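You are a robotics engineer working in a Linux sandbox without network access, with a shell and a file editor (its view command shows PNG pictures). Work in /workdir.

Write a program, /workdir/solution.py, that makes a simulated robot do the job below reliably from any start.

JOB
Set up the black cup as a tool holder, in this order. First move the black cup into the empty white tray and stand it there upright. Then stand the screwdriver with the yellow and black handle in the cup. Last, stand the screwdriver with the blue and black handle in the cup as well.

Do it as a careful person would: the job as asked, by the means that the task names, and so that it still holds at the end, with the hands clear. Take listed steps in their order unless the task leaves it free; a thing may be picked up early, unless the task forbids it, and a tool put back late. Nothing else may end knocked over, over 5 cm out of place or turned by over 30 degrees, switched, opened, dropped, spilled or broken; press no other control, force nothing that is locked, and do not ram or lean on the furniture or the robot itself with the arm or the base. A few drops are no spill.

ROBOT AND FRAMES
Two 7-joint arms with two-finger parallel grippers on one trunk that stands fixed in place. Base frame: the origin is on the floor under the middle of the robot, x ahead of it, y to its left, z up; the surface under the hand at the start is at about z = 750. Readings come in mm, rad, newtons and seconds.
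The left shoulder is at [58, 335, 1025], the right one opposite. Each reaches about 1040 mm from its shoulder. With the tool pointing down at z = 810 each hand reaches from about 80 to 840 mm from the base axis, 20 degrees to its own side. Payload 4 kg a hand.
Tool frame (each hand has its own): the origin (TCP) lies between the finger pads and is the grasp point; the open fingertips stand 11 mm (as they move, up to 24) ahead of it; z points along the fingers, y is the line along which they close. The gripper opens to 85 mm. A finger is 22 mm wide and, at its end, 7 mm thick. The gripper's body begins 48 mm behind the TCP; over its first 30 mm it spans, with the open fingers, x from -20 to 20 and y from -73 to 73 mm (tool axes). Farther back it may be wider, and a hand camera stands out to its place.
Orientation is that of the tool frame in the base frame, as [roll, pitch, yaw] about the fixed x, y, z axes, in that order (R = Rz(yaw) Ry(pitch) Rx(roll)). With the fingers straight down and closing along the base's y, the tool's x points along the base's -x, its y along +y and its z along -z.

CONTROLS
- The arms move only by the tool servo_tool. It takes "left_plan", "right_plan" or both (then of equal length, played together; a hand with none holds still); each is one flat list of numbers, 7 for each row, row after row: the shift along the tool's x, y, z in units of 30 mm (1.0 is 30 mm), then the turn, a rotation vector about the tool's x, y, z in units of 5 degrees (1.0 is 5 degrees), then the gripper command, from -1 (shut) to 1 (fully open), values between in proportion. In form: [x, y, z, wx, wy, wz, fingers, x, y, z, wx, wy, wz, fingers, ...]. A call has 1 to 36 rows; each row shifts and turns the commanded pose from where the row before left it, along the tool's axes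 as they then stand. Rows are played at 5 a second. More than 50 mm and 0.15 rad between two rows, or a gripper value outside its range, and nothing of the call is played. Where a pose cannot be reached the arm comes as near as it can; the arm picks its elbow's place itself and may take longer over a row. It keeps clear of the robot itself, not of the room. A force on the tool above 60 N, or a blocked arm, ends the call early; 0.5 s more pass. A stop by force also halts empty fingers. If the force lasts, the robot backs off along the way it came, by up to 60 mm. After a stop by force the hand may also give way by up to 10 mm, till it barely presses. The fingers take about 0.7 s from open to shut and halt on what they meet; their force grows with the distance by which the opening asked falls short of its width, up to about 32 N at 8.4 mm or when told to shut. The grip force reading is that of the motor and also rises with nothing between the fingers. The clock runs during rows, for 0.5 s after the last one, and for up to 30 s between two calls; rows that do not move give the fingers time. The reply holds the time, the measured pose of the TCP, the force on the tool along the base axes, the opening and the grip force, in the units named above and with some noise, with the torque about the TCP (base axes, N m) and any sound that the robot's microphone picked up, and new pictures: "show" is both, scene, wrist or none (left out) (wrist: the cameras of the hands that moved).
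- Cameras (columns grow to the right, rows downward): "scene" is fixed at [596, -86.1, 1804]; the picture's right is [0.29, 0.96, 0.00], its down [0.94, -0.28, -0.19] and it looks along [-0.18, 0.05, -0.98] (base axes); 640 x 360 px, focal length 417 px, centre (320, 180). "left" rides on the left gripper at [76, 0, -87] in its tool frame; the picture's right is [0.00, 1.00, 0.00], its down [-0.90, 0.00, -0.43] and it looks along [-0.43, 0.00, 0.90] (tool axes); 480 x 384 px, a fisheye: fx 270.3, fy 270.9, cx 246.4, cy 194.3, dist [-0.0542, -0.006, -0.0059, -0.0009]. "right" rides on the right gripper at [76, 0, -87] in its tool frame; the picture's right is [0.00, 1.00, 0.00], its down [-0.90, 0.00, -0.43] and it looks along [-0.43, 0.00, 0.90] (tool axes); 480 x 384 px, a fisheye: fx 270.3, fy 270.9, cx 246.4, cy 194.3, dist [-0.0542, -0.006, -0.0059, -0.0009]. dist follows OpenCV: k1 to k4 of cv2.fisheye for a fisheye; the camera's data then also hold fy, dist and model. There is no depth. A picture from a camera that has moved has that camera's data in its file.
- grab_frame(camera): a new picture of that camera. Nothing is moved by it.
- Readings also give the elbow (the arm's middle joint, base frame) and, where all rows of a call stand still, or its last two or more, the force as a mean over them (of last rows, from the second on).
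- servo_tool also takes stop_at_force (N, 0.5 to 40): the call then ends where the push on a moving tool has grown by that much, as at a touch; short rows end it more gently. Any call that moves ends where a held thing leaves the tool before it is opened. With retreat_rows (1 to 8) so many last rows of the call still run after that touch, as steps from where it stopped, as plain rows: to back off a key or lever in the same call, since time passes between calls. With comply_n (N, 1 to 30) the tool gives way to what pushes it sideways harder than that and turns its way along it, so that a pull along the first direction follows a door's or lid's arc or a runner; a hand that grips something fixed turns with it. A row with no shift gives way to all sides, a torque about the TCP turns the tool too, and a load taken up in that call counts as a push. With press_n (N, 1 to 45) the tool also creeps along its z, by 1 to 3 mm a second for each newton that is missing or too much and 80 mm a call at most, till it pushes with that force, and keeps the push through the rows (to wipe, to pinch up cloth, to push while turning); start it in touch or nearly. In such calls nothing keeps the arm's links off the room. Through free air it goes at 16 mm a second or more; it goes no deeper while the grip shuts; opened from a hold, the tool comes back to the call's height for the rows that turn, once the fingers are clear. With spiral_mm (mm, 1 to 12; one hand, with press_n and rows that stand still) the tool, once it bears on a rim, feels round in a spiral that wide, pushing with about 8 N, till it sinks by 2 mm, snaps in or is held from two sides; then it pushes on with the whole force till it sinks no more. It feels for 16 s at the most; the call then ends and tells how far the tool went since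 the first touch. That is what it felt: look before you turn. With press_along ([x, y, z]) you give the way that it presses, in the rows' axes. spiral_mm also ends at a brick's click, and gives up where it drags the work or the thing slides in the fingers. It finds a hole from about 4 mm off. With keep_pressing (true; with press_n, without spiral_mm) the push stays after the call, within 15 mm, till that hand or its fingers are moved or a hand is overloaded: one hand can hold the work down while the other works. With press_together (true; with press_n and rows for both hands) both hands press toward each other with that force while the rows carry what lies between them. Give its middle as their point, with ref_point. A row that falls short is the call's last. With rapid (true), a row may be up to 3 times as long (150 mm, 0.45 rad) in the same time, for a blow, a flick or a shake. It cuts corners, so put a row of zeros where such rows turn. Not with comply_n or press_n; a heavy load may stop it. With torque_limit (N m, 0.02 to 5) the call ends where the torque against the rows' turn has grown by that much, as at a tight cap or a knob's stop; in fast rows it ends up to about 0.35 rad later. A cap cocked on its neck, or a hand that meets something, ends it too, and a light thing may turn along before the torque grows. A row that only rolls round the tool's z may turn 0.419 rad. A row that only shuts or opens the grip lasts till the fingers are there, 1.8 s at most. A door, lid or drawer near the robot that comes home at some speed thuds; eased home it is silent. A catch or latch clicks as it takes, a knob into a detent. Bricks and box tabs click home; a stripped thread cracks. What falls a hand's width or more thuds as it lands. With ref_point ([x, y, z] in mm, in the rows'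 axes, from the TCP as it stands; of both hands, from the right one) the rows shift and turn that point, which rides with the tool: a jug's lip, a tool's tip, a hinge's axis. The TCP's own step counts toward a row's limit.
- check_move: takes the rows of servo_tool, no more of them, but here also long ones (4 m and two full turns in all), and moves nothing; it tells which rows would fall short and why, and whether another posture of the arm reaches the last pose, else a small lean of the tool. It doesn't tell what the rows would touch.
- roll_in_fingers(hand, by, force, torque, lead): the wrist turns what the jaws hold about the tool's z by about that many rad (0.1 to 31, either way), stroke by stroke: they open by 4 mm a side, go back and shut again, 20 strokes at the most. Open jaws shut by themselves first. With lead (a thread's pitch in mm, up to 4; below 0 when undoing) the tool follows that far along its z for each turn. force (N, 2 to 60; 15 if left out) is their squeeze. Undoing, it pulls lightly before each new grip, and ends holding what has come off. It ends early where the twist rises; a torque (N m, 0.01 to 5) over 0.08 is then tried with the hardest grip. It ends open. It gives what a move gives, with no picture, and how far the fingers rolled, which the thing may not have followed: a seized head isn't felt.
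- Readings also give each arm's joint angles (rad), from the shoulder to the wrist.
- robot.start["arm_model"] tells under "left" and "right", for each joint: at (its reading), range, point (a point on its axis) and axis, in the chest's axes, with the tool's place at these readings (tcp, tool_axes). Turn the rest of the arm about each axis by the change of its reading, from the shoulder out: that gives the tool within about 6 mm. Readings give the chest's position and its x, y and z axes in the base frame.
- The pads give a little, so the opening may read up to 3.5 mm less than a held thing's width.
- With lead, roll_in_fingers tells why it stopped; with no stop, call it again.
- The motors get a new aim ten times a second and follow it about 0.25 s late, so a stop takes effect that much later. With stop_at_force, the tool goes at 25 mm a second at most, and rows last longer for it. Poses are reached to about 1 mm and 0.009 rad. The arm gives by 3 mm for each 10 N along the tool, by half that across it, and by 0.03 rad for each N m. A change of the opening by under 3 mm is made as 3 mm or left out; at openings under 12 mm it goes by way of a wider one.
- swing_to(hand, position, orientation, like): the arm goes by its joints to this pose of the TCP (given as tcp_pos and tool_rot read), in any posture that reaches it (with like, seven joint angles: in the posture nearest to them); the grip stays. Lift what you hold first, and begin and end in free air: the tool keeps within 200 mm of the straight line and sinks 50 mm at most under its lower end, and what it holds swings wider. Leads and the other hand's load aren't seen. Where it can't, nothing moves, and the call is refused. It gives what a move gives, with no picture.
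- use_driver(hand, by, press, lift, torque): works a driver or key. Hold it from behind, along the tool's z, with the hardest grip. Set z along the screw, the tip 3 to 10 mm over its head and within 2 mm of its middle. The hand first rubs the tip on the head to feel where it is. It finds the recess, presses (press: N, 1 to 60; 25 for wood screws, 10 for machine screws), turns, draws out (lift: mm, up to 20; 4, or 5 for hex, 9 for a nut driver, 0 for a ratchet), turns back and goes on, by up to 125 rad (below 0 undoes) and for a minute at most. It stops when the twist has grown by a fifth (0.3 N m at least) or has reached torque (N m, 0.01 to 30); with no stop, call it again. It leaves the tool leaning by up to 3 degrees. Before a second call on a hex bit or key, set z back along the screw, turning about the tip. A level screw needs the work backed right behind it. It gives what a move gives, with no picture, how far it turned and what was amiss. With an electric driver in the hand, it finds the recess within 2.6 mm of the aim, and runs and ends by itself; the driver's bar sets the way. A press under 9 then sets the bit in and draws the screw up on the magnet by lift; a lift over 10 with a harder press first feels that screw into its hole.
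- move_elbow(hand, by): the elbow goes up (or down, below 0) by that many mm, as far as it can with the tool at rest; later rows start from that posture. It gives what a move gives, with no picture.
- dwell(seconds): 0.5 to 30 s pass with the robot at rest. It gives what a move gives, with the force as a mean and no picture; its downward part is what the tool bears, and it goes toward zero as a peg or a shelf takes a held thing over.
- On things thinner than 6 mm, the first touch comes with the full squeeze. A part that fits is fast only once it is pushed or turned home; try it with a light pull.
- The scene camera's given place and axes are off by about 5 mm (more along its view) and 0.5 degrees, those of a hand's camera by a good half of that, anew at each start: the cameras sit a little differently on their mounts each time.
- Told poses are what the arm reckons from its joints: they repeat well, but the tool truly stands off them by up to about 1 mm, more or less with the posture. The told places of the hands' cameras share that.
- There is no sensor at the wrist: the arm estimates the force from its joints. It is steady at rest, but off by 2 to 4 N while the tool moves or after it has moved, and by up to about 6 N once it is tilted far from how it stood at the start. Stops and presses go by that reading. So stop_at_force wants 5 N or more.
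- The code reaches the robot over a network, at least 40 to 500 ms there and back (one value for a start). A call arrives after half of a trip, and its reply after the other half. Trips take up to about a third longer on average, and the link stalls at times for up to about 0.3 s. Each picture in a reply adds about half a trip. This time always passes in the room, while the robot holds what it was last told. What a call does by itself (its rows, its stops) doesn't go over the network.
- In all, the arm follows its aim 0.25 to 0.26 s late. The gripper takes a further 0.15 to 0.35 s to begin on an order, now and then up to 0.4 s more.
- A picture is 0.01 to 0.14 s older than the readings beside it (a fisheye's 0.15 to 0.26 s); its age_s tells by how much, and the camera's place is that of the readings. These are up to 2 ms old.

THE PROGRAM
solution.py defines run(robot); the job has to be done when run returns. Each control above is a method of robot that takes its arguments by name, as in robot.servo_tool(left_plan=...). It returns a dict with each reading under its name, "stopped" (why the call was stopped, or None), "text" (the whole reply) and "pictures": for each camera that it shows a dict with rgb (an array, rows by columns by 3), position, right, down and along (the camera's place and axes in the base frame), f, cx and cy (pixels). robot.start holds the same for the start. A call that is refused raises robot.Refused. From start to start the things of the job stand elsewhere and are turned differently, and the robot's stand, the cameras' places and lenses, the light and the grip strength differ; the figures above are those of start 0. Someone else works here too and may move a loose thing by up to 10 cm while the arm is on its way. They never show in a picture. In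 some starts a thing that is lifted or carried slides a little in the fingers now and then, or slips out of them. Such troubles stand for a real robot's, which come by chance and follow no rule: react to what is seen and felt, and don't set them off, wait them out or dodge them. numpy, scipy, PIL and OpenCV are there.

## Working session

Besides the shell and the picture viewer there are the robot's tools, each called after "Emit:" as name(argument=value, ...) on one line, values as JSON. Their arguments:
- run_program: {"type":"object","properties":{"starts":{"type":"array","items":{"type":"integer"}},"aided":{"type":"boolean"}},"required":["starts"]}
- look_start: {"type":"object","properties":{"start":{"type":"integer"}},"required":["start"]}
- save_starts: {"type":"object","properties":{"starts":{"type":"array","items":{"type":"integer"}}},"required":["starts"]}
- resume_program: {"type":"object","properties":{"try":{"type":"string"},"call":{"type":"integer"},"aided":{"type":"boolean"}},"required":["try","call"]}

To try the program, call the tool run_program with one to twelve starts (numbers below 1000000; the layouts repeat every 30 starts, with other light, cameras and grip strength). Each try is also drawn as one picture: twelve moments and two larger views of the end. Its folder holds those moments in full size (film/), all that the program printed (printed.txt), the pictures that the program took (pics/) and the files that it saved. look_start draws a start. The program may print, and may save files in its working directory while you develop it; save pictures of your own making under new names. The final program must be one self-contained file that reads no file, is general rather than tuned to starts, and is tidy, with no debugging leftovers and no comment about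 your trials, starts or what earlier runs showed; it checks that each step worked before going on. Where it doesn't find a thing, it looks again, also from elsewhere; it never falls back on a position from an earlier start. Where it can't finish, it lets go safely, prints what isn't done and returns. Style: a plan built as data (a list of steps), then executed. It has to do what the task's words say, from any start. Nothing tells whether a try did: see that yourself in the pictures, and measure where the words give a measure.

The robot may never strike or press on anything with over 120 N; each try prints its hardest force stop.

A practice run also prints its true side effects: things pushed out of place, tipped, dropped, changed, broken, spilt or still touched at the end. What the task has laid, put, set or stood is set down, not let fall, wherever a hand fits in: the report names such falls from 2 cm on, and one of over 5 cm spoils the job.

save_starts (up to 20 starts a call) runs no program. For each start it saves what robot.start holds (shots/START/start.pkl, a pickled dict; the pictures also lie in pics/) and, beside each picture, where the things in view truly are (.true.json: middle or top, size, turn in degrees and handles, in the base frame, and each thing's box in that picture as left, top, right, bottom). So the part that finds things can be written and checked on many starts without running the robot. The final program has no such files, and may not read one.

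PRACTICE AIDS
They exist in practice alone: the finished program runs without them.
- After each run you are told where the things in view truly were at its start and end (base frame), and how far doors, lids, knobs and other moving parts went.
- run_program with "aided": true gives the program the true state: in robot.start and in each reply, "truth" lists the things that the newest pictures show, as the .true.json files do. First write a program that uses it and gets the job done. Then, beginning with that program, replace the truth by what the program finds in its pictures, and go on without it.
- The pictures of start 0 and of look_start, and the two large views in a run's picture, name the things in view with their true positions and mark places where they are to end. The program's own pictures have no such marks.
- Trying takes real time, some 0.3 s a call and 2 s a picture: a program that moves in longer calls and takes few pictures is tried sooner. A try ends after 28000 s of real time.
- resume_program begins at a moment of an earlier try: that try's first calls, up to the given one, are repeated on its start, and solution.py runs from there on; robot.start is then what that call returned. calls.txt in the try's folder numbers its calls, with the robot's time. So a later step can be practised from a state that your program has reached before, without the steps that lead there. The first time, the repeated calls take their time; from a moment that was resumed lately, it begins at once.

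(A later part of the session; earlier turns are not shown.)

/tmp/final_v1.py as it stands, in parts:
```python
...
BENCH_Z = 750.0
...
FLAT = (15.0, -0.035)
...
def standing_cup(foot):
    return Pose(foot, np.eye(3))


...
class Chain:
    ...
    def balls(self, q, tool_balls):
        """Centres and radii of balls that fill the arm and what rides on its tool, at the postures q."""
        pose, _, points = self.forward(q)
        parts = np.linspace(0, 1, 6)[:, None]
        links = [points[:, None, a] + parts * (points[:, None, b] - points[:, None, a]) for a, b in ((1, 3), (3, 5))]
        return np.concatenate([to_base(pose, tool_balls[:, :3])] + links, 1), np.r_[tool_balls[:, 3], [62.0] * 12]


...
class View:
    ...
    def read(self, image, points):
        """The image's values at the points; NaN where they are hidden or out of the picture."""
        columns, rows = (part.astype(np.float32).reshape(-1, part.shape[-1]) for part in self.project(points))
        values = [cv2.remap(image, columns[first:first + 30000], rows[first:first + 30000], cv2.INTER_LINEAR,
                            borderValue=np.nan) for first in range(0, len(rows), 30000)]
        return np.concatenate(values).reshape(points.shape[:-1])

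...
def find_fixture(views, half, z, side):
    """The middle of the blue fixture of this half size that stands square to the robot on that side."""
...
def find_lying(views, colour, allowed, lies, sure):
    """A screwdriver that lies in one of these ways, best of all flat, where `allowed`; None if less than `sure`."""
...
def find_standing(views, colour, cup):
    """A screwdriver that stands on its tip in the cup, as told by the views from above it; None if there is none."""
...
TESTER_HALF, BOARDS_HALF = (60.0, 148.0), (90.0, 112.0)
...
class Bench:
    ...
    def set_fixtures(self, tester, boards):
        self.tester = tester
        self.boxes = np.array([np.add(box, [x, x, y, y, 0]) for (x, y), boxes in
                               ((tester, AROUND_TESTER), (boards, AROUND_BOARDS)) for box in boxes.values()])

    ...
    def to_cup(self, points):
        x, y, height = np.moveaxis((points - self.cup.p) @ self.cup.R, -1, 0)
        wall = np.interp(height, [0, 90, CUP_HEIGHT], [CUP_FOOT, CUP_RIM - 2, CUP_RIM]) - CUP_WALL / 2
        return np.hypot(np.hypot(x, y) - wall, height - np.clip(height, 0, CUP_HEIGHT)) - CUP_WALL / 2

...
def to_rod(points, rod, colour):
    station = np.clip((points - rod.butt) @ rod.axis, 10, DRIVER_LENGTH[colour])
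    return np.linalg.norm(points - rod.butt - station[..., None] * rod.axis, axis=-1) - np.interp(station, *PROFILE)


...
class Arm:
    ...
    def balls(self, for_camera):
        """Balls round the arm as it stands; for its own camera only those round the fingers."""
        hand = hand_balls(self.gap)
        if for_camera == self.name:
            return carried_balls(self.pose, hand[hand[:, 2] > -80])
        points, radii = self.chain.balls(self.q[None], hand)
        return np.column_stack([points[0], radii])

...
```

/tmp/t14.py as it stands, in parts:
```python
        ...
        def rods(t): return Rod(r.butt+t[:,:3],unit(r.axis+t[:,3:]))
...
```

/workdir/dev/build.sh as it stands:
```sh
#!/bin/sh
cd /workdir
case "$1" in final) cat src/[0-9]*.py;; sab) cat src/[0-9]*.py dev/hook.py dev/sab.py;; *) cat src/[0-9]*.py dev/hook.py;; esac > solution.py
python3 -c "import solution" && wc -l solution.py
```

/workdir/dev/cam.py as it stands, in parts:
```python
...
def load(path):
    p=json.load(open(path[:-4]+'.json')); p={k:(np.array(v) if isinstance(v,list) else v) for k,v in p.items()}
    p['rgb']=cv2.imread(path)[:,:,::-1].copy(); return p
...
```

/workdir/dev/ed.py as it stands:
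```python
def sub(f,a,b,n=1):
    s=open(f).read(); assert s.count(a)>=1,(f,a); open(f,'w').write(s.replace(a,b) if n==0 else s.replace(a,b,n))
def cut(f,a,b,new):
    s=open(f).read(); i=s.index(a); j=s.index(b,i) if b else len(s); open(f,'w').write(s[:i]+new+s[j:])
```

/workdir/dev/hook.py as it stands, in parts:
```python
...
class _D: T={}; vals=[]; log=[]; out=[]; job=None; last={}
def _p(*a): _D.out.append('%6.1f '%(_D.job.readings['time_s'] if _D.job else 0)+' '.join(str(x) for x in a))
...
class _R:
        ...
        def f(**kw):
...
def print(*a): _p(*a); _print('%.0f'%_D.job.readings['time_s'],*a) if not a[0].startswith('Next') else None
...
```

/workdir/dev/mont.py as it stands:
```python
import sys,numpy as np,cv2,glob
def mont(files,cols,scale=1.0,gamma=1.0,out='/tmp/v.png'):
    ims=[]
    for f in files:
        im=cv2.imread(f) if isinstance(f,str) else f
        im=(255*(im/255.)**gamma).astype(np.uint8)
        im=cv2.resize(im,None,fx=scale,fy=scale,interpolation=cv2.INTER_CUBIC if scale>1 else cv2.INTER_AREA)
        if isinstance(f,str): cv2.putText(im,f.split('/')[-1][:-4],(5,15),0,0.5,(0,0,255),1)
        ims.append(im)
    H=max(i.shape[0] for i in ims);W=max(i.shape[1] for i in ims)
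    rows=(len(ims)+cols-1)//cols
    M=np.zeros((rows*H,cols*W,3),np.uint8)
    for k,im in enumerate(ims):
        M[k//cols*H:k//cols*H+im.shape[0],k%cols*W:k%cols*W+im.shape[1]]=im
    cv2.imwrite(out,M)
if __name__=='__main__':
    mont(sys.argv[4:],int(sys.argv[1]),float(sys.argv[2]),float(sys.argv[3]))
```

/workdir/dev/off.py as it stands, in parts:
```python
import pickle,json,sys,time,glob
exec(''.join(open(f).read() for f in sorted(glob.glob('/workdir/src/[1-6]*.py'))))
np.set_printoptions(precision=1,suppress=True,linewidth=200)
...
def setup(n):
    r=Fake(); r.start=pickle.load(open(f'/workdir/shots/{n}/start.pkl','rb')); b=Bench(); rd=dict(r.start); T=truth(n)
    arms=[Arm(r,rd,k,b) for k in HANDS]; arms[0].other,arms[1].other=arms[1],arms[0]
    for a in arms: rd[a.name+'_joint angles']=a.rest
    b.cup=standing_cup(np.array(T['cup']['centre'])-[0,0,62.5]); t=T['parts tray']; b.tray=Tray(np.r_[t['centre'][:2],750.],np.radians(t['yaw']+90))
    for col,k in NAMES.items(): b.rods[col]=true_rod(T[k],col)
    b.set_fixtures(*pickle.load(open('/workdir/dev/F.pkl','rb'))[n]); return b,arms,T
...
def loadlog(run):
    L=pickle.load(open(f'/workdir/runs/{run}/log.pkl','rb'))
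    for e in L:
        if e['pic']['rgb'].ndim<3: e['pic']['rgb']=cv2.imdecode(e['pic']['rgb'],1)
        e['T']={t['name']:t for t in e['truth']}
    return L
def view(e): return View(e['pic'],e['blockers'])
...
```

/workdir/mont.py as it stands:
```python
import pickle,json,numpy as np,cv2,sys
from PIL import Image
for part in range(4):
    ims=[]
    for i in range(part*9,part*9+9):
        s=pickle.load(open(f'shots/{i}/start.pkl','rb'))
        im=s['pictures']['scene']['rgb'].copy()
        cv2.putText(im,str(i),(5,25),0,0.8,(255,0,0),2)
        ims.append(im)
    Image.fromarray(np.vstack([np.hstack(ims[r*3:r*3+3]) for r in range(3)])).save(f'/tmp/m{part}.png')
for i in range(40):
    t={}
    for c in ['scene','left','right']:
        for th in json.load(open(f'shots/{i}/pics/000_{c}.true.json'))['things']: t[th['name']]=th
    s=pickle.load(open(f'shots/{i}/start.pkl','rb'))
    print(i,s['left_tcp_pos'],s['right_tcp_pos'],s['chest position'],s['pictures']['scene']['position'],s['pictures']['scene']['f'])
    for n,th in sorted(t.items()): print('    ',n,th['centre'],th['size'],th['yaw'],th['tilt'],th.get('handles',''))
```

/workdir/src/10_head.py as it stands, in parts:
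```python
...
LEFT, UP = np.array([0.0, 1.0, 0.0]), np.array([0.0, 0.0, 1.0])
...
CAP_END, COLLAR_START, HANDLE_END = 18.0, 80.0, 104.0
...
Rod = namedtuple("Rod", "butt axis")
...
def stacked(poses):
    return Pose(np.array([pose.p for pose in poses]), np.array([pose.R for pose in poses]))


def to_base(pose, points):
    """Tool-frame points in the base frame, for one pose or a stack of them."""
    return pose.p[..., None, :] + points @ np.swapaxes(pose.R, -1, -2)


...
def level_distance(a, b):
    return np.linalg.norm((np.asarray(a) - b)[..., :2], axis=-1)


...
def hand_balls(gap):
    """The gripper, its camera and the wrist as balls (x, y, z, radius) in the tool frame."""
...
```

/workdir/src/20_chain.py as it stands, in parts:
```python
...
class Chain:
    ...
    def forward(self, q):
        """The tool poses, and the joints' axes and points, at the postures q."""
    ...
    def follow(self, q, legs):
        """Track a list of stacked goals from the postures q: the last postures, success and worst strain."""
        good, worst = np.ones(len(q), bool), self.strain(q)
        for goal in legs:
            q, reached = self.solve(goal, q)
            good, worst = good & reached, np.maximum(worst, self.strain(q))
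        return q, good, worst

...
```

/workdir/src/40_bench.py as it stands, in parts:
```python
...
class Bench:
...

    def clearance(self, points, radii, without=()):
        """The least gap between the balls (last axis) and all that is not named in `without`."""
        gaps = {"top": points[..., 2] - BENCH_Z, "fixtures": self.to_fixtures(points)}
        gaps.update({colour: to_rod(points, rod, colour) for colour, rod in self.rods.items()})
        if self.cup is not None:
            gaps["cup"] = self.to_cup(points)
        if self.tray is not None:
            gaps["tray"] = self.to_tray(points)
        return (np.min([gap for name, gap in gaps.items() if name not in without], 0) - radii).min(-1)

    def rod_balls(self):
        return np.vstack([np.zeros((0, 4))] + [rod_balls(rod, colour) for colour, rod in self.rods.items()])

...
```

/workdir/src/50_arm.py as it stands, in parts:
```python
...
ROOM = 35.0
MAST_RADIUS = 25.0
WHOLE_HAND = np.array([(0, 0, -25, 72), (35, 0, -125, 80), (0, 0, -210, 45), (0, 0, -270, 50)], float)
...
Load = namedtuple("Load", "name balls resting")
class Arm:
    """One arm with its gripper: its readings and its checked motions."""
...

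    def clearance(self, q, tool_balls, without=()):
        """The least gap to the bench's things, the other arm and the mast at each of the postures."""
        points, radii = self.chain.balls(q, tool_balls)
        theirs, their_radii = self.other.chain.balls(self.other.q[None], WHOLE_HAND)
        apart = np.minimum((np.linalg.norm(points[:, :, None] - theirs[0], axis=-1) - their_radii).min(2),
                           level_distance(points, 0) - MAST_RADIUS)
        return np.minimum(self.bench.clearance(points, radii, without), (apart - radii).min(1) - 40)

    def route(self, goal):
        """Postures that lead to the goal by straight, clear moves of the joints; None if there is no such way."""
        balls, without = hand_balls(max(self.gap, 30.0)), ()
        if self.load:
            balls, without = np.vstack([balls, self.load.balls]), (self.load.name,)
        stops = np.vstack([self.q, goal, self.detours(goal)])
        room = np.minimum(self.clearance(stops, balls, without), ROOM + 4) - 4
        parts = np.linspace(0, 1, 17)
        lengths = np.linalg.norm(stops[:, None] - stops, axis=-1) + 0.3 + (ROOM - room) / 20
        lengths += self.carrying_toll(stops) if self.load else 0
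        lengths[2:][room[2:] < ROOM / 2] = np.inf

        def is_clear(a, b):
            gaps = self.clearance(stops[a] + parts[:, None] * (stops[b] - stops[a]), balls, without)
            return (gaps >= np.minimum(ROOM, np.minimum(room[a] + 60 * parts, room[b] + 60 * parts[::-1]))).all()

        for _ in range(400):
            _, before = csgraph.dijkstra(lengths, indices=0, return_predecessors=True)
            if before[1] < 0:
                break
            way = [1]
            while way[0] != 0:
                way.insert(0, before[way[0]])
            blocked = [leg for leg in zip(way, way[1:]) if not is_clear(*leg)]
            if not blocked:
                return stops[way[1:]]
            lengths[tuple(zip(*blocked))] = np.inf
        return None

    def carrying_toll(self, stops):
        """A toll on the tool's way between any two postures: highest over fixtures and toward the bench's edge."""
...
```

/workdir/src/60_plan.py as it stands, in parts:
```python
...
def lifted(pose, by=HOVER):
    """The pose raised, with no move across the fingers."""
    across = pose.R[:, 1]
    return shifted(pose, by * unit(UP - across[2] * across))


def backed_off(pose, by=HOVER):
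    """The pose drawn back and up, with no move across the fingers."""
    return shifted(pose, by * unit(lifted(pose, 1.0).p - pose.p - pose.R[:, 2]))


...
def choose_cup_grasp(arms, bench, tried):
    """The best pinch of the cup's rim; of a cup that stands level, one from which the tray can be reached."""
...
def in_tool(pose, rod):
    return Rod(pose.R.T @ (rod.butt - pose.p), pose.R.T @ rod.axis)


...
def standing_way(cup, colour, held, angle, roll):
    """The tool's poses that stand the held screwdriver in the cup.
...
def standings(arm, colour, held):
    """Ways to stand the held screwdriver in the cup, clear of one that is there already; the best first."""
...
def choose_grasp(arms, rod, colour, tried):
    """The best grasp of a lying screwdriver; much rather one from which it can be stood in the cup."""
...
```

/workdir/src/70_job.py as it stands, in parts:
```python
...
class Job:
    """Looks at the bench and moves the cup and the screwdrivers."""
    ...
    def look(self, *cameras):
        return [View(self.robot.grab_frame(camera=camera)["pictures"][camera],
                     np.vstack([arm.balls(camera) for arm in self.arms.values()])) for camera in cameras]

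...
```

View /workdir/runs/027_start4083/film.png

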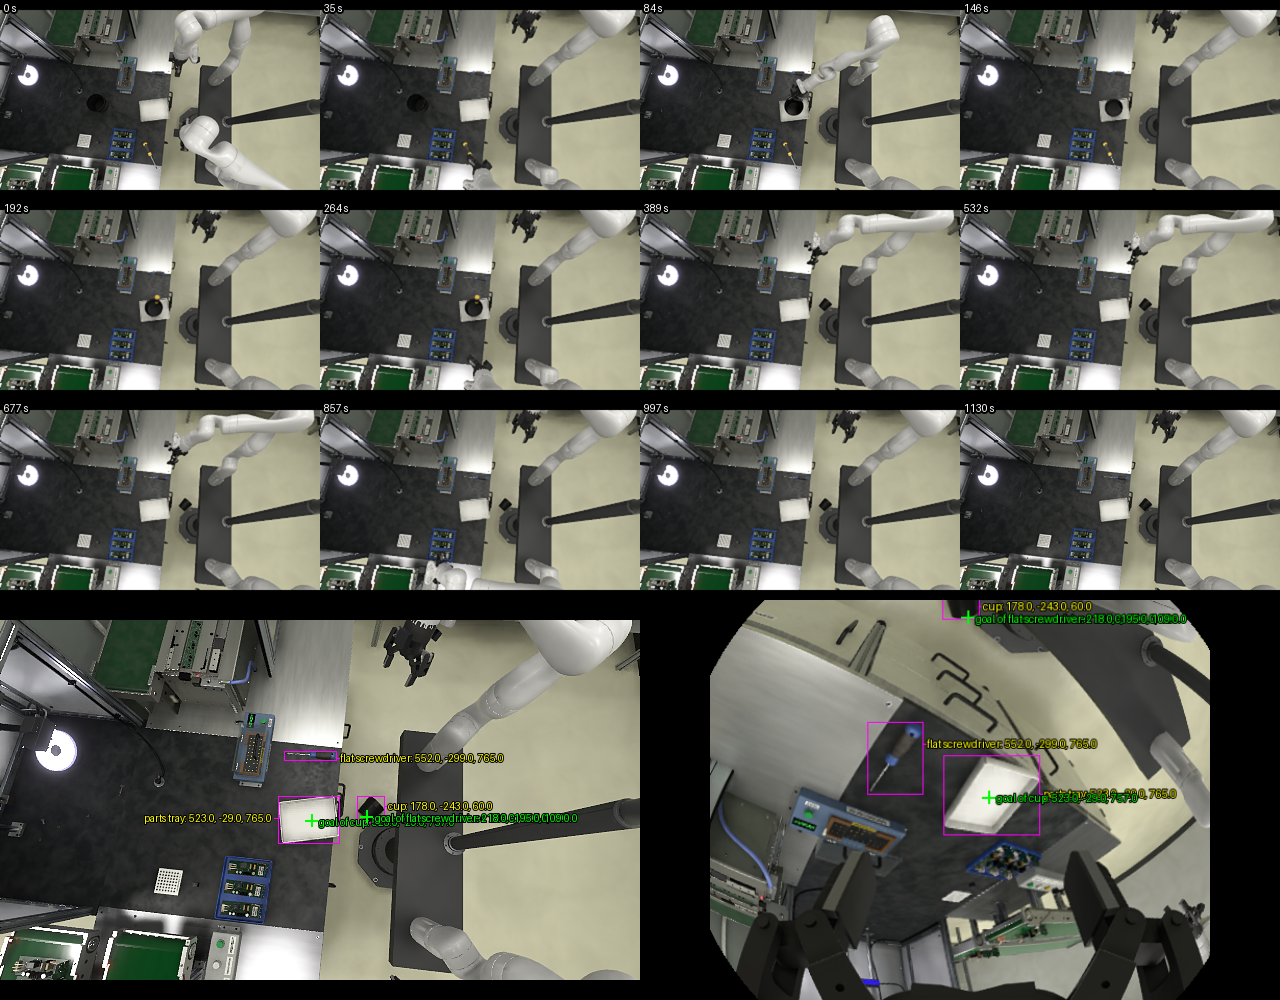

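```bash
cd /workdir; ls runs/027_start4083 runs/027_start4083/film; sed -n 85,130p runs/027_start4083/calls.txt | tr '\n' ';'; ls runs/027_start4083/pics | grep png | sed -n 30,55p | tr '\n' ' '; sed -n 14,26p runs/027_start7146/calls.txt | tr '\n' ';'
```

```text
runs/027_start4083:
calls.txt
film
film.png
pics
printed.txt
solution.py

runs/027_start4083/film:
00_0s.png
01_35s.png
02_84s.png
03_146s.png
04_192s.png
05_264s.png
06_389s.png
07_532s.png
08_677s.png
09_857s.png
10_997s.png
11_1130s.png
85 240.8 s swing_to;86 244.2 s swing_to;87 247.6 s swing_to;88 249.4 s servo_tool;89 249.4 s grab_frame;90 249.6 s grab_frame;91 249.8 s grab_frame;92 256.7 s swing_to;93 260.1 s swing_to;94 260.2 s grab_frame;95 263.9 s swing_to;96 267.3 s swing_to;97 289.8 s servo_tool;98 291.4 s swing_to;99 293.5 s swing_to;100 295.8 s swing_to;101 298.1 s swing_to;102 298.2 s grab_frame;103 299.4 s servo_tool;104 299.5 s grab_frame;105 302.4 s servo_tool;106 304.2 s servo_tool;107 305.6 s servo_tool;108 306.8 s servo_tool;109 308.9 s servo_tool;110 311.1 s servo_tool;111 313.8 s swing_to;112 316.5 s swing_to;113 319.0 s swing_to;114 320.8 s servo_tool;115 321.6 s swing_to;116 321.7 s grab_frame;117 321.9 s grab_frame;118 322.1 s grab_frame;119 328.5 s swing_to;120 331.9 s swing_to;121 332.0 s grab_frame;122 335.7 s swing_to;123 339.2 s swing_to;124 346.9 s swing_to;125 350.5 s swing_to;126 350.6 s grab_frame;127 354.3 s swing_to;128 357.9 s swing_to;129 369.8 s swing_to;130 369.9 s grab_frame;093_right.png 097_left.png 104_right.png 106_right.png 112_scene.png 113_left.png 114_right.png 117_left.png 127_left.png 129_left.png 142_scene.png 143_left.png 144_right.png 147_left.png 153_left.png 158_left.png 162_right.png 166_right.png 171_left.png 176_scene.png 177_left.png 178_right.png 181_left.png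 187_right.png 191_left.png 195_right.png 14 71.8 s swing_to;15 74.7 s swing_to;16 74.7 s grab_frame;17 76.7 s servo_tool;18 76.7 s grab_frame;19 79.5 s servo_tool;20 81.4 s servo_tool;21 83.1 s servo_tool;22 85.4 s servo_tool;23 86.5 s servo_tool;24 88.5 s servo_tool;25 90.7 s servo_tool;26 91.5 s swing_to;
```

```bash
cd /workdir && cat > solution.py <<'E'
import numpy as np, pickle
def run(robot):
    r=robot.start
    for k in('left_tcp_pos','left_tool_rot','left_joint angles','left_elbow','left_finger_gap','left_wrist_force'): print(k,r[k])
    for c in('scene','right'):
        g=robot.grab_frame(camera=c); print([(t['name'],t['centre'],t['tilt']) for t in g['truth'] if t['name'] in('cup','cross screwdriver','flat screwdriver')])
E
```

```text
(no output)
```

Emit:
resume_program(try="027_start4083", call=107, aided=true)

```text
start 4083: the program ran to its end; ended at 306 s after 2 calls; force stops 0; side effects: black cup tipped; screwdriver on the floor; picture: runs/028_start4083/film.png
truly, at the start (base frame, mm): cup middle [941.0, -18.0, 813.0], turned 159.0 degrees; parts tray middle [523.0, -28.0, 765.0], turned -77.0 degrees; cross screwdriver middle [510.0, 310.0, 765.0], turned 124.0 degrees; flat screwdriver middle [581.0, -336.0, 765.0], turned 0.0 degrees
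truly, at the end (base frame, mm): cup middle [179.0, -244.0, 60.0], turned -101.0 degrees; parts tray middle [523.0, -29.0, 765.0], turned -77.0 degrees; cross screwdriver middle [-89.0, -267.0, 37.0], turned 81.0 degrees; flat screwdriver middle [552.0, -299.0, 765.0], turned 1.0 degrees; tester hood middle [773.0, -265.0, 837.0], turned to -0.0 degrees (shut 0.0, open 92.0); test button middle [755.0, -410.0, 794.0], slid to -0.0 (shut 0.0, open 3.0); tool drawer middle [592.0, -153.0, 578.0], slid to -0.0 (shut 0.0, open 380.0)
truly, parts that move: tester hood turns from 0 (shut) to 92 (open) degrees: -0 at the start, -0 to -0 on the way, -0 at the end; test button slides from 0 (shut) to 3 (open) mm: -0 at the start, -0 to -0 on the way, -0 at the end; belt speed dial turns from -90 (shut) to 90 (open) degrees: 0 at the start, 0 to 0 on the way, 0 at the end; tool drawer slides from 0 (shut) to 380 (open) mm: 0 at the start, 0 to 0 on the way, -0 at the end; inspect button slides from 0 (shut) to 3 (open) mm: -0 at the start, -0 to -0 on the way, -0 at the end; read code button slides from 0 (shut) to 3 (open) mm: -0 at the start, -0 to -0 on the way, -0 at the end; calibrate button slides from 0 (shut) to 3 (open) mm: -0 at the start, -0 to -0 on the way, -0 at the end; blue bar lamp switch turns from -35 (shut) to 35 (open) degrees: 35 at the start, 35 to 35 on the way, 35 at the end
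left_tcp_pos [475.9, -293.0, 837.4]
left_tool_rot [3.138, -0.747, 0.0]
left_joint angles [1.344, 1.114, 0.239, 0.953, 0.627, 0.93, -1.606]
left_elbow [150.8, -36.9, 1209.1]
left_finger_gap 0.0
left_wrist_force [-1.9, -1.9, -2.4]
[('cup', [179.0, -244.0, 60.0], 83), ('cross screwdriver', [-89.0, -267.0, 37.0], 101), ('flat screwdriver', [552.0, -299.0, 765.0], 22)]
[('cup', [179.0, -244.0, 60.0], 83), ('cross screwdriver', [-89.0, -267.0, 37.0], 101), ('flat screwdriver', [552.0, -299.0, 765.0], 22)]
```

```bash
cd /workdir && python3 - <<'E'
import sys,cv2; sys.path.insert(0,'dev')
from mont import mont
d='runs/027_start4083/pics/'
mont([cv2.resize(cv2.imread(d+n+'.png'),(480,384)) for n in('104_right','106_right','112_scene','117_left','127_left','129_left')],3,0.85)
E
python3 -c "
import json
for n in('117_left','127_left','129_left'): print(json.load(open('/workdir/runs/027_start4083/pics/'+n+'.json')))" | cut -c1-260; cat runs/027_start4083/printed.txt | head -7
```

```text
{'position': [505.4, -28.5, 1173.9], 'right': [-0.7047, -0.7085, -0.0371], 'down': [-0.7076, 0.7057, -0.0344], 'along': [0.0506, 0.002, -0.9988], 'f': 270.3, 'cx': 246.4, 'cy': 194.3, 'fy': 270.9, 'dist': [-0.0542, -0.006, -0.0059, -0.0009], 'model': 'fisheye'
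{'position': [472.5, -295.6, 967.1], 'right': [0.0228, -0.9998, -0.0025], 'down': [-0.9533, -0.0209, -0.3013], 'along': [0.3011, 0.0092, -0.9536], 'f': 270.3, 'cx': 246.4, 'cy': 194.3, 'fy': 270.9, 'dist': [-0.0542, -0.006, -0.0059, -0.0009], 'model': 'fisheye
{'position': [471.7, -293.7, 937.8], 'right': [-0.0167, -0.9998, 0.0018], 'down': [-0.9535, 0.0155, -0.3012], 'along': [0.3011, -0.0067, -0.9536], 'f': 270.3, 'cx': 246.4, 'cy': 194.3, 'fy': 270.9, 'dist': [-0.0542, -0.006, -0.0059, -0.0009], 'model': 'fisheye
Next: stand the black cup in the white tray.
Next: stand the yellow and black screwdriver in the cup.
Next: stand the blue and black screwdriver in the cup.
Trouble: the blue screwdriver has moved.
Next: stand the blue and black screwdriver in the cup.
Trouble: the left hand did not arrive (stopped in row 5 (left hand): the held thing left the tool; the commanded pose is now the measured one).
Next: stand the black cup in the white tray.
```

View /tmp/v.png

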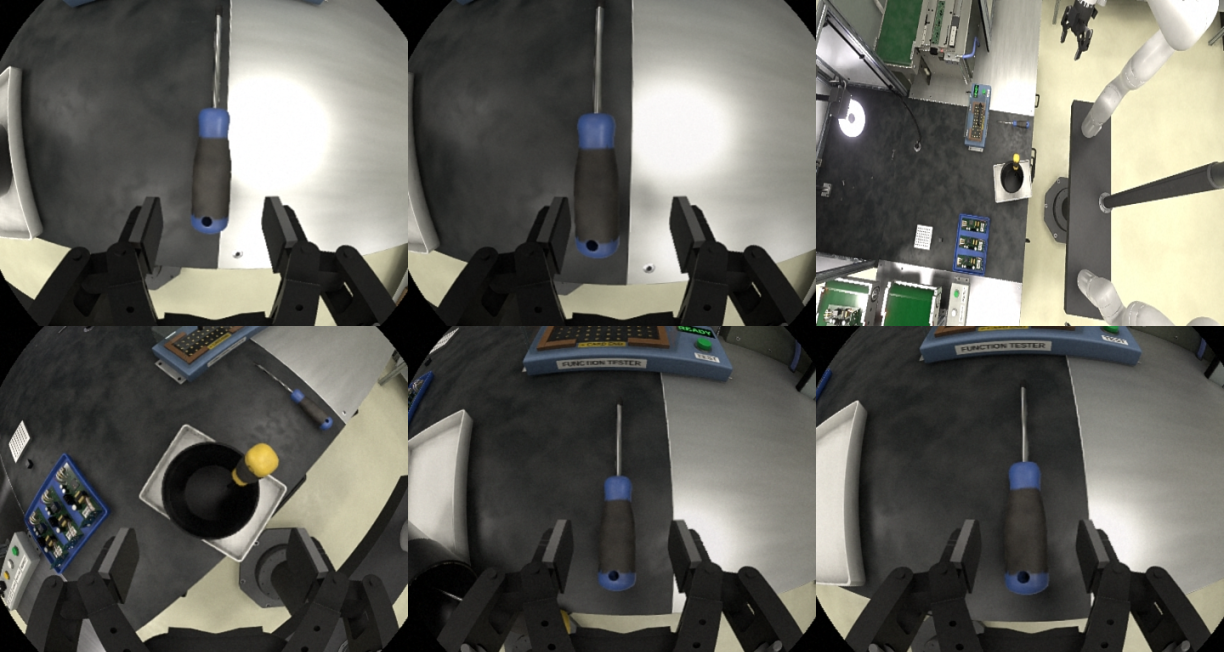

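```bash
cd /workdir && cat > dev/dbg.py <<'E'
def _ss(self,q,f=Arm.swing_straight):
    q0=self.q; f(self,q); np.set_printoptions(precision=2)
    Q=np.linspace(q0,self.q,21); _p('   piece',self.name,'asked',q,'got',self.q,'t',self.readings['time_s'],'\n',self.clearance(Q,hand_balls(self.gap)).round(),'\n',self.chain.forward(Q[::4])[0].p.round().tolist(),'\n',self.readings['text'][-300:] if self.readings['time_s']>285 else '')
    if self.readings['time_s']>285: _D.job.look('scene')
Arm.swing_straight=_ss
def _rs(self,arm,colour,within): raise KeyboardInterrupt if 0 else ValueError('stop')
Job.screwdriver_stayed=_rs
E
dev/build.sh && cat dev/dbg.py >> solution.py
```

```text
1538 solution.py
```

Emit:
resume_program(try="027_start4083", call=88, aided=true)

```text
start 4083: the program ran to its end; ended at 291 s after 15 calls; force stops 0; side effects: none; picture: runs/029_start4083/film.png
truly, at the start (base frame, mm): cup middle [941.0, -18.0, 813.0], turned 159.0 degrees; parts tray middle [523.0, -28.0, 765.0], turned -77.0 degrees; cross screwdriver middle [510.0, 310.0, 765.0], turned 124.0 degrees; flat screwdriver middle [581.0, -336.0, 765.0], turned 0.0 degrees
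truly, at the end (base frame, mm): cup middle [523.0, -28.0, 817.0], turned -171.0 degrees; parts tray middle [523.0, -28.0, 765.0], turned -77.0 degrees; cross screwdriver middle [509.0, -68.0, 860.0], turned 78.0 degrees; flat screwdriver middle [555.0, -291.0, 765.0], turned 1.0 degrees; tester hood middle [773.0, -265.0, 837.0], turned to -0.0 degrees (shut 0.0, open 92.0); test button middle [755.0, -410.0, 794.0], slid to -0.0 (shut 0.0, open 3.0); tool drawer middle [592.0, -153.0, 578.0], slid to 0.0 (shut 0.0, open 380.0)
truly, parts that move: tester hood turns from 0 (shut) to 92 (open) degrees: -0 at the start, -0 to -0 on the way, -0 at the end; test button slides from 0 (shut) to 3 (open) mm: -0 at the start, -0 to -0 on the way, -0 at the end; belt speed dial turns from -90 (shut) to 90 (open) degrees: 0 at the start, 0 to 0 on the way, 0 at the end; tool drawer slides from 0 (shut) to 380 (open) mm: 0 at the start, 0 to 0 on the way, 0 at the end; inspect button slides from 0 (shut) to 3 (open) mm: -0 at the start, -0 to -0 on the way, -0 at the end; read code button slides from 0 (shut) to 3 (open) mm: -0 at the start, -0 to -0 on the way, -0 at the end; calibrate button slides from 0 (shut) to 3 (open) mm: -0 at the start, -0 to -0 on the way, -0 at the end; blue bar lamp switch turns from -35 (shut) to 35 (open) degrees: 35 at the start, 35 to 35 on the way, 35 at the end
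ewdriver(colour)
                ~~~~~~~~~~~~~~~~~~~~~^^^^^^^^
  File "solution.py", line 1342, in pick_screwdriver
    arm, grasp = self.reach_screwdriver(colour)
                 ~~~~~~~~~~~~~~~~~~~~~~^^^^^^^^
  File "solution.py", line 1335, in reach_screwdriver
    if self.screwdriver_stayed(arm, colour, 30):
       ~~~~~~~~~~~~~~~~~~~~~~~^^^^^^^^^^^^^^^^^
  File "solution.py", line 1544, in _rs
    def _rs(self,arm,colour,within): raise KeyboardInterrupt if 0 else ValueError('stop')
                                     ^^^^^^^^^^^^^^^^^^^^^^^^^^^^^^^^^^^^^^^^^^^^^^^^^^^^
ValueError: stop
```

```bash
cd /workdir && grep -n "choose_grasp\|find_standing\|find_cup \|find_lying" runs/029_start4083/log.txt | cut -c1-140; cat > solution.py <<'E'
def run(robot):
    r=robot.start
    for k in('left_tcp_pos','left_joint angles','left_elbow'): print(k,r[k])
    print(r['text'][-200:])
    for c in('scene',):
        g=robot.grab_frame(camera=c); print([(t['name'],t['centre'],t['tilt']) for t in g['truth'] if t['name'] in('cup','cross screwdriver')])
E
```

```text
13: 251.1    find_cup [530.66 -27.09 750.  ] err [7.66 0.91] v0.83 [pic 2, 0.6s]
31: 267.9    find_cup [523.74 -25.09 750.  ] err [0.74 2.91] v0.87 [pic 3, 1.3s]
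33: 267.9    find_standing yellow [501.76 -89.7  957.62] v0.68 err [-2.47  0.74 -1.77] 3° [pic 3, 0.2s]
34: 267.9    find_standing blue None [pic 3, 0.1s]
35: 267.9    find_lying blue [ 447.81 -294.9   766.82] v0.94 err [-0.21 -2.03  1.82] 2° [pic 3, 3.2s]
37: 267.9    choose_grasp right s42 g56 b20 w1 r0 c2.4 [pic 3, 8.1s]
```

Emit:
resume_program(try="027_start4083", call=99, aided=true)

```text
start 4083: the program ran to its end; ended at 294 s after 1 calls; force stops 0; side effects: none; picture: runs/030_start4083/film.png
truly, at the start (base frame, mm): cup middle [941.0, -18.0, 813.0], turned 159.0 degrees; parts tray middle [523.0, -28.0, 765.0], turned -77.0 degrees; cross screwdriver middle [510.0, 310.0, 765.0], turned 124.0 degrees; flat screwdriver middle [581.0, -336.0, 765.0], turned 0.0 degrees
truly, at the end (base frame, mm): cup middle [523.0, -28.0, 817.0], turned -171.0 degrees; parts tray middle [523.0, -28.0, 765.0], turned -77.0 degrees; cross screwdriver middle [509.0, -68.0, 860.0], turned 78.0 degrees; flat screwdriver middle [555.0, -291.0, 765.0], turned 1.0 degrees; power board middle [729.0, 328.0, 781.0], turned -89.0 degrees; power board middle [729.0, 255.0, 781.0], turned -92.0 degrees; plug-in relay middle [747.0, 318.0, 771.0], turned -89.0 degrees; plug-in relay middle [747.0, 244.0, 771.0], turned -92.0 degrees; power board middle [729.0, 182.0, 781.0], turned -90.0 degrees; board tray middle [729.0, 255.0, 761.0], turned -90.0 degrees; inspect button middle [772.0, 440.0, 808.0], slid to -0.0 (shut 0.0, open 3.0); read code button middle [772.0, 505.0, 808.0], slid to -0.0 (shut 0.0, open 3.0)
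truly, parts that move: tester hood turns from 0 (shut) to 92 (open) degrees: -0 at the start, -0 to -0 on the way, -0 at the end; inspect button slides from 0 (shut) to 3 (open) mm: -0 at the start, -0 to -0 on the way, -0 at the end; read code button slides from 0 (shut) to 3 (open) mm: -0 at the start, -0 to -0 on the way, -0 at the end
left_tcp_pos [501.2, 292.3, 1089.5]
left_joint angles [0.098, 0.326, -0.009, 1.321, 0.035, 1.511, -1.751]
left_elbow [194.8, 322.1, 1423.1]
es: [-0.679, -0.106, 0.101, 1.623, -0.394, 1.772, -1.735]
right_elbow: [21.8, -306.0, 1443.1]
chest position: [-0.1, 0.0, 1024.8]
chest axes: [[1.0, -0.0001, 0.0], [0.0001, 1.0, 0.0], [0.0, 0.0, 1.0]]
[('cup', [523.0, -28.0, 817.0], 0), ('cross screwdriver', [509.0, -68.0, 860.0], 77)]
```

Emit:
resume_program(try="027_start4083", call=100, aided=true)

```text
start 4083: the program ran to its end; ended at 296 s after 1 calls; force stops 0; side effects: none; picture: runs/031_start4083/film.png
truly, at the start (base frame, mm): cup middle [941.0, -18.0, 813.0], turned 159.0 degrees; parts tray middle [523.0, -28.0, 765.0], turned -77.0 degrees; cross screwdriver middle [510.0, 310.0, 765.0], turned 124.0 degrees; flat screwdriver middle [581.0, -336.0, 765.0], turned 0.0 degrees
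truly, at the end (base frame, mm): cup middle [523.0, -28.0, 817.0], turned -171.0 degrees; parts tray middle [523.0, -28.0, 765.0], turned -77.0 degrees; cross screwdriver middle [509.0, -68.0, 860.0], turned 78.0 degrees; flat screwdriver middle [555.0, -291.0, 765.0], turned 1.0 degrees; power board middle [729.0, 182.0, 781.0], turned -90.0 degrees; plug-in relay middle [747.0, 244.0, 771.0], turned -92.0 degrees; power board middle [729.0, 255.0, 781.0], turned -92.0 degrees; board tray middle [729.0, 255.0, 761.0], turned -90.0 degrees; plug-in relay middle [747.0, 318.0, 771.0], turned -89.0 degrees; power board middle [729.0, 328.0, 781.0], turned -89.0 degrees; tester hood middle [773.0, -265.0, 837.0], turned to -0.0 degrees (shut 0.0, open 92.0); plug-in relay middle [914.0, 260.0, 759.0], turned -90.0 degrees; tool drawer middle [592.0, -153.0, 578.0], slid to 0.0 (shut 0.0, open 380.0)
truly, parts that move: inspect button slides from 0 (shut) to 3 (open) mm: -0 at the start, -0 to -0 on the way, -0 at the end; read code button slides from 0 (shut) to 3 (open) mm: -0 at the start, -0 to -0 on the way, -0 at the end; tester hood turns from 0 (shut) to 92 (open) degrees: -0 at the start, -0 to -0 on the way, -0 at the end; tool drawer slides from 0 (shut) to 380 (open) mm: 0 at the start, 0 to 0 on the way, 0 at the end
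left_tcp_pos [603.9, 50.1, 975.7]
left_joint angles [0.721, 0.717, 0.112, 1.114, 0.333, 1.253, -1.669]
left_elbow [271.8, 151.1, 1341.1]
es: [-0.679, -0.106, 0.101, 1.623, -0.394, 1.772, -1.735]
right_elbow: [21.8, -306.0, 1443.1]
chest position: [-0.1, 0.0, 1024.8]
chest axes: [[1.0, -0.0001, 0.0], [0.0001, 1.0, 0.0], [0.0, 0.0, 1.0]]
[('cup', [523.0, -28.0, 817.0], 0), ('cross screwdriver', [509.0, -68.0, 860.0], 77)]
```

```bash
cd /workdir && cp /tmp/final_v1.py solution.py && cat > /tmp/f5.py <<'E'
exec(open('/workdir/dev/off.py').read())
L=loadlog('029_start4083'); b,arms,T=setup(3); vs=[view(x) for x in L[:4]]
b.set_fixtures(find_fixture(vs, TESTER_HALF, BENCH_Z + 35, -1), find_fixture(vs, BOARDS_HALF, BENCH_Z + 18, 1))
b.cup=standing_cup(np.array([523.7,-25,754])); b.rods={'yellow':find_standing(vs,'yellow',b.cup.p),'blue':find_lying(vs,'blue',b.is_open,[FLAT],.5)}
print(b.rods); a=arms[0]; np.set_printoptions(precision=2)
q1=np.array([0.098, 0.326, -0.009, 1.321, 0.035, 1.511, -1.751]); q2=np.array([0.721, 0.717, 0.112, 1.114, 0.333, 1.253, -1.669]); q3=2*q2-q1
print(a.rest,q3)
for n in (17,65):
    Q=np.linspace(q1,q3,n); P,r=a.chain.balls(Q,hand_balls(56))
    print('all',a.clearance(Q,hand_balls(56)).round()); print('yellow',(to_rod(P,b.rods['yellow'],'yellow')-r).min(1).round()); print('cup',(b.to_cup(P)-r).min(1).round()); print('bench',b.clearance(P,r).round())
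print(a.chain.forward(np.linspace(q1,q3,9))[0].p.round())
E
OMP_NUM_THREADS=1 python3 /tmp/f5.py
```

```text
{'yellow': Rod(butt=array([502.6, -89.9, 957.7]), axis=array([ 0. ,  0.2, -1. ])), 'blue': Rod(butt=array([ 447.8, -294.9,  766.8]), axis=array([ 1.,  0., -0.]))}
[-0.7  -0.11  0.08  1.62 -0.4   1.77 -1.73] [ 1.34  1.11  0.23  0.91  0.63  0.99 -1.59]
all [213. 213. 213. 210. 205. 175. 145. 114.  85.  60.  36.  22.  -3.   7.  14.  -5.  -4.]
yellow [374. 347. 317. 285. 251. 216. 180. 143. 105.  68.  36.  22.  -3.   7.  49.  95. 143.]
cup [312. 287. 261. 233. 205. 175. 145. 114.  85.  60.  43.  29.  18.  39.  71. 110. 155.]
bench [213. 213. 213. 213. 205. 175. 145. 114.  85.  60.  36.  22.  -3.   7.  49.  75.  62.]
all [213. 213. 213. 213. 213. 213. 213. 213. 213. 213. 212. 211. 210. 210. 208. 207. 205. 198. 190. 183. 175. 167. 160. 152. 145. 137. 129. 122. 114. 106.  99.  92.  85.  78.  72.  65.  60.  55.  50.
  43.  36.  30.  25.  22.  22.  18.  13.   4.  -3.  -6.  -6.  -1.   7.  17.  27.  21.  14.   7.   2.  -2.  -5.  -7.  -7.  -6.  -4.]
yellow [374. 369. 362. 355. 347. 340. 332. 325. 317. 309. 301. 293. 285. 277. 268. 260. 251. 243. 234. 225. 216. 207. 198. 189. 180. 171. 162. 152. 143. 134. 124. 115. 105.  96.  87.  77.  68.  60.  51.
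  43.  36.  30.  25.  22.  22.  18.  13.   4.  -3.  -6.  -6.  -1.   7.  17.  27.  38.  49.  60.  72.  83.  95. 106. 118. 131. 143.]
cup [312. 306. 300. 294. 287. 281. 274. 268. 261. 254. 247. 240. 233. 226. 219. 212. 205. 198. 190. 183. 175. 167. 160. 152. 145. 137. 129. 122. 114. 106.  99.  92.  85.  78.  72.  65.  60.  55.  50.
  46.  43.  40.  37.  33.  29.  25.  21.  18.  18.  20.  24.  31.  39.  48.  56.  63.  71.  80.  90. 100. 110. 121. 132. 143. 155.]
bench [213. 213. 213. 213. 213. 213. 213. 213. 213. 213. 213. 213. 213. 213. 213. 212. 205. 198. 190. 183. 175. 167. 160. 152. 145. 137. 129. 122. 114. 106.  99.  92.  85.  78.  72.  65.  60.  55.  50.
  43.  36.  30.  25.  22.  22.  18.  13.   4.  -3.  -6.  -6.  -1.   7.  17.  27.  38.  49.  60.  72.  81.  75.  69.  65.  63.  62.]
[[ 502.  293. 1090.]
 [ 541.  248. 1063.]
 [ 572.  192. 1034.]
 [ 594.  126. 1005.]
 [ 604.   51.  976.]
 [ 599.  -32.  947.]
 [ 578. -119.  917.]
 [ 538. -208.  888.]
 [ 477. -294.  857.]]
```

```bash
cd /workdir && cp -r src /tmp/src_v1 && cd src && python3 - <<'E'
import sys; sys.path.insert(0,'../dev')
from ed import sub,cut
sub('40_bench.py','''    def clearance(self, points, radii, without=()):
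        """The least gap between the balls (last axis) and all that is not named in `without`."""
''','''    def gaps(self, points, radii, without):
        """The gaps between the balls (last axis) and each of the things that are not named in `without`."""
''')
sub('40_bench.py','''        return (np.min([gap for name, gap in gaps.items() if name not in without], 0) - radii).min(-1)
''','''        return [(gap - radii).min(-1) for name, gap in gaps.items() if name not in without]

    def clearance(self, points, radii, without):
        return np.min(self.gaps(points, radii, without), 0)
''')
cut('50_arm.py',"    def clearance(self, q,","    def route(",'''    def gaps(self, q, tool_balls, without):
        """The gaps to each of the bench's things, to the other arm and to the mast (columns) at each posture."""
        points, radii = self.chain.balls(q, tool_balls)
        theirs, their_radii = self.other.chain.balls(self.other.q[None], WHOLE_HAND)
        to_other = (np.linalg.norm(points[:, :, None] - theirs[0], axis=-1) - their_radii).min(2)
        to_robot = [(apart - radii).min(1) - 40 for apart in (to_other, level_distance(points, 0) - MAST_RADIUS)]
        return np.column_stack(self.bench.gaps(points, radii, without) + to_robot)

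    def clearance(self, q, tool_balls, without):
        return self.gaps(q, tool_balls, without).min(1)

''')
cut('50_arm.py',"        room = np.minimum(self.clearance(stops","        for _ in range(400):",'''        gaps = np.minimum(self.gaps(stops, balls, without) - 4, ROOM)
        room = gaps.min(1)
        lengths = np.linalg.norm(stops[:, None] - stops, axis=-1) + 0.3 + (ROOM - room) / 20
        lengths += self.carrying_toll(stops) if self.load else 0
        lengths[2:][room[2:] < ROOM / 2] = np.inf

        def is_clear(a, b):
            """Whether the leg keeps ROOM from each thing, or steadily gains it from an end that is closer to it."""
            parts = np.linspace(0, 1, 9 + int(20 * np.abs(stops[b] - stops[a])[:6].max()))[:, None]
            wanted = np.minimum(ROOM, np.minimum(gaps[a] + 60 * parts, gaps[b] + 60 * (1 - parts)))
            return (self.gaps(stops[a] + parts * (stops[b] - stops[a]), balls, without) >= wanted).all()

''')
E
cd .. && dev/build.sh && cat > /tmp/r1.py <<'E'
import sys
src=sys.argv[2]
exec(open('/workdir/dev/off.py').read().replace('/workdir/src',src))
res=[]
def setq(a,q):
    p=a.chain.forward(q[None])[0]; a.readings[a.name+'_joint angles']=q; a.readings[a.name+'_tcp_pos']=p.p[0]; a.readings[a.name+'_tool_rot']=Rotation.from_matrix(p.R[0]).as_euler('xyz')
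def test(tag,a,q0,q1,gap):
    setq(a,q0); a.readings[a.name+'_finger_gap']=gap; t=time.time(); w=a.route(q1); t=time.time()-t
    if w is None: res.append((tag,n,None,t,0))
    else:
        w=np.vstack([q0,w]); Q=np.vstack([np.linspace(x,y,80) for x,y in zip(w,w[1:])]); B=hand_balls(max(gap,30)); wo=()
        if a.load: B=np.vstack([B,a.load.balls]); wo=(a.load.name,)
        P,r=a.chain.balls(Q,B); g=b.clearance(P,r,wo); res.append((tag,n,(round(g.min()),round(min(g[0],g[-1]))),t,len(w)-1))
    setq(a,a.rest)
for n in range(int(sys.argv[1]),30,2):
    b,arms,T=setup(n)
    for a in arms: setq(a,a.rest)
    c=choose_cup_grasp(arms,b,[]); test('cup',c.arm,c.arm.rest,c.q,44)
    b.cup=standing_cup(b.tray.centre+4*UP)
    for col in('yellow','blue'):
        rod=b.rods[col]
        for a in arms:
            try: c=choose_grasp([a],rod,col,[])
            except Trouble: continue
            test('to '+col,a,a.rest,c.q,56); test('back '+col,a,c.q,a.rest,56)
            if c.kind.station>HANDLE_END: continue
            held=in_tool(c.pose,rod); del b.rods[col]; a.load=Load(col,rod_balls(held,col),None)
            q=a.chain.follow(c.q[None],[stacked([lifted(c.pose,110)])])[0][0]; setq(a,q); s=standings(a,col,held)
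            if s:
                test('carry '+col,a,q,s[0].q,30); w=standing_way(b.cup.p,col,held,*s[0].kind); a.load=None
                b.rods[col]=last=Rod(to_base(w.leaning,held.butt[None])[0],w.leaning.R@held.axis)
                q=a.chain.follow(s[0].q[None],[stacked([w.leaning]),stacked([backed_off(w.leaning,110)])])[0][0]; test('park '+col,a,q,a.rest,50)
            a.load=None; setq(a,a.rest); b.rods[col]=rod
        b.rods[col]=last
print(len(res),'none:',[r[:2] for r in res if r[2] is None]); ok=[r for r in res if r[2]]
print('tight:',[r[:3] for r in ok if r[2][0]<min(28,r[2][1]-4)]); print('time',np.percentile([r[3] for r in res],[50,90,100]),'legs',np.bincount([r[4] for r in res]))
E
(OMP_NUM_THREADS=1 timeout 570 python3 /tmp/r1.py 0 /workdir/src > /tmp/o0 2>&1 & OMP_NUM_THREADS=1 timeout 570 python3 /tmp/r1.py 1 /workdir/src > /tmp/o1 2>&1; wait); cat /tmp/o0 /tmp/o1
```

```text
1546 solution.py
229 none: [('carry blue', 4), ('carry blue', 22)]
tight: []
time [0.1 0.9 7.3] legs [  2 139  65  20   3]
223 none: []
tight: []
time [0.1 0.9 3.1] legs [  0 138  53  24   7   1]
```

```bash
(OMP_NUM_THREADS=1 timeout 570 python3 /tmp/r1.py 0 /tmp/src_v1 > /tmp/o0 2>&1 & OMP_NUM_THREADS=1 timeout 570 python3 /tmp/r1.py 1 /tmp/src_v1 > /tmp/o1 2>&1; wait); cat /tmp/o0 /tmp/o1
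```

```text
229 none: [('carry blue', 4)]
tight: [('to blue', 0, (17, 59)), ('back blue', 0, (17, 59)), ('carry blue', 0, (15, 23)), ('to blue', 6, (25, 66)), ('back blue', 6, (25, 66))]
time [0.  0.8 6.4] legs [  1 147  57  20   4]
223 none: []
tight: [('to blue', 17, (6, 75)), ('back blue', 17, (16, 75))]
time [0.  0.8 2. ] legs [  0 138  54  25   6]
```

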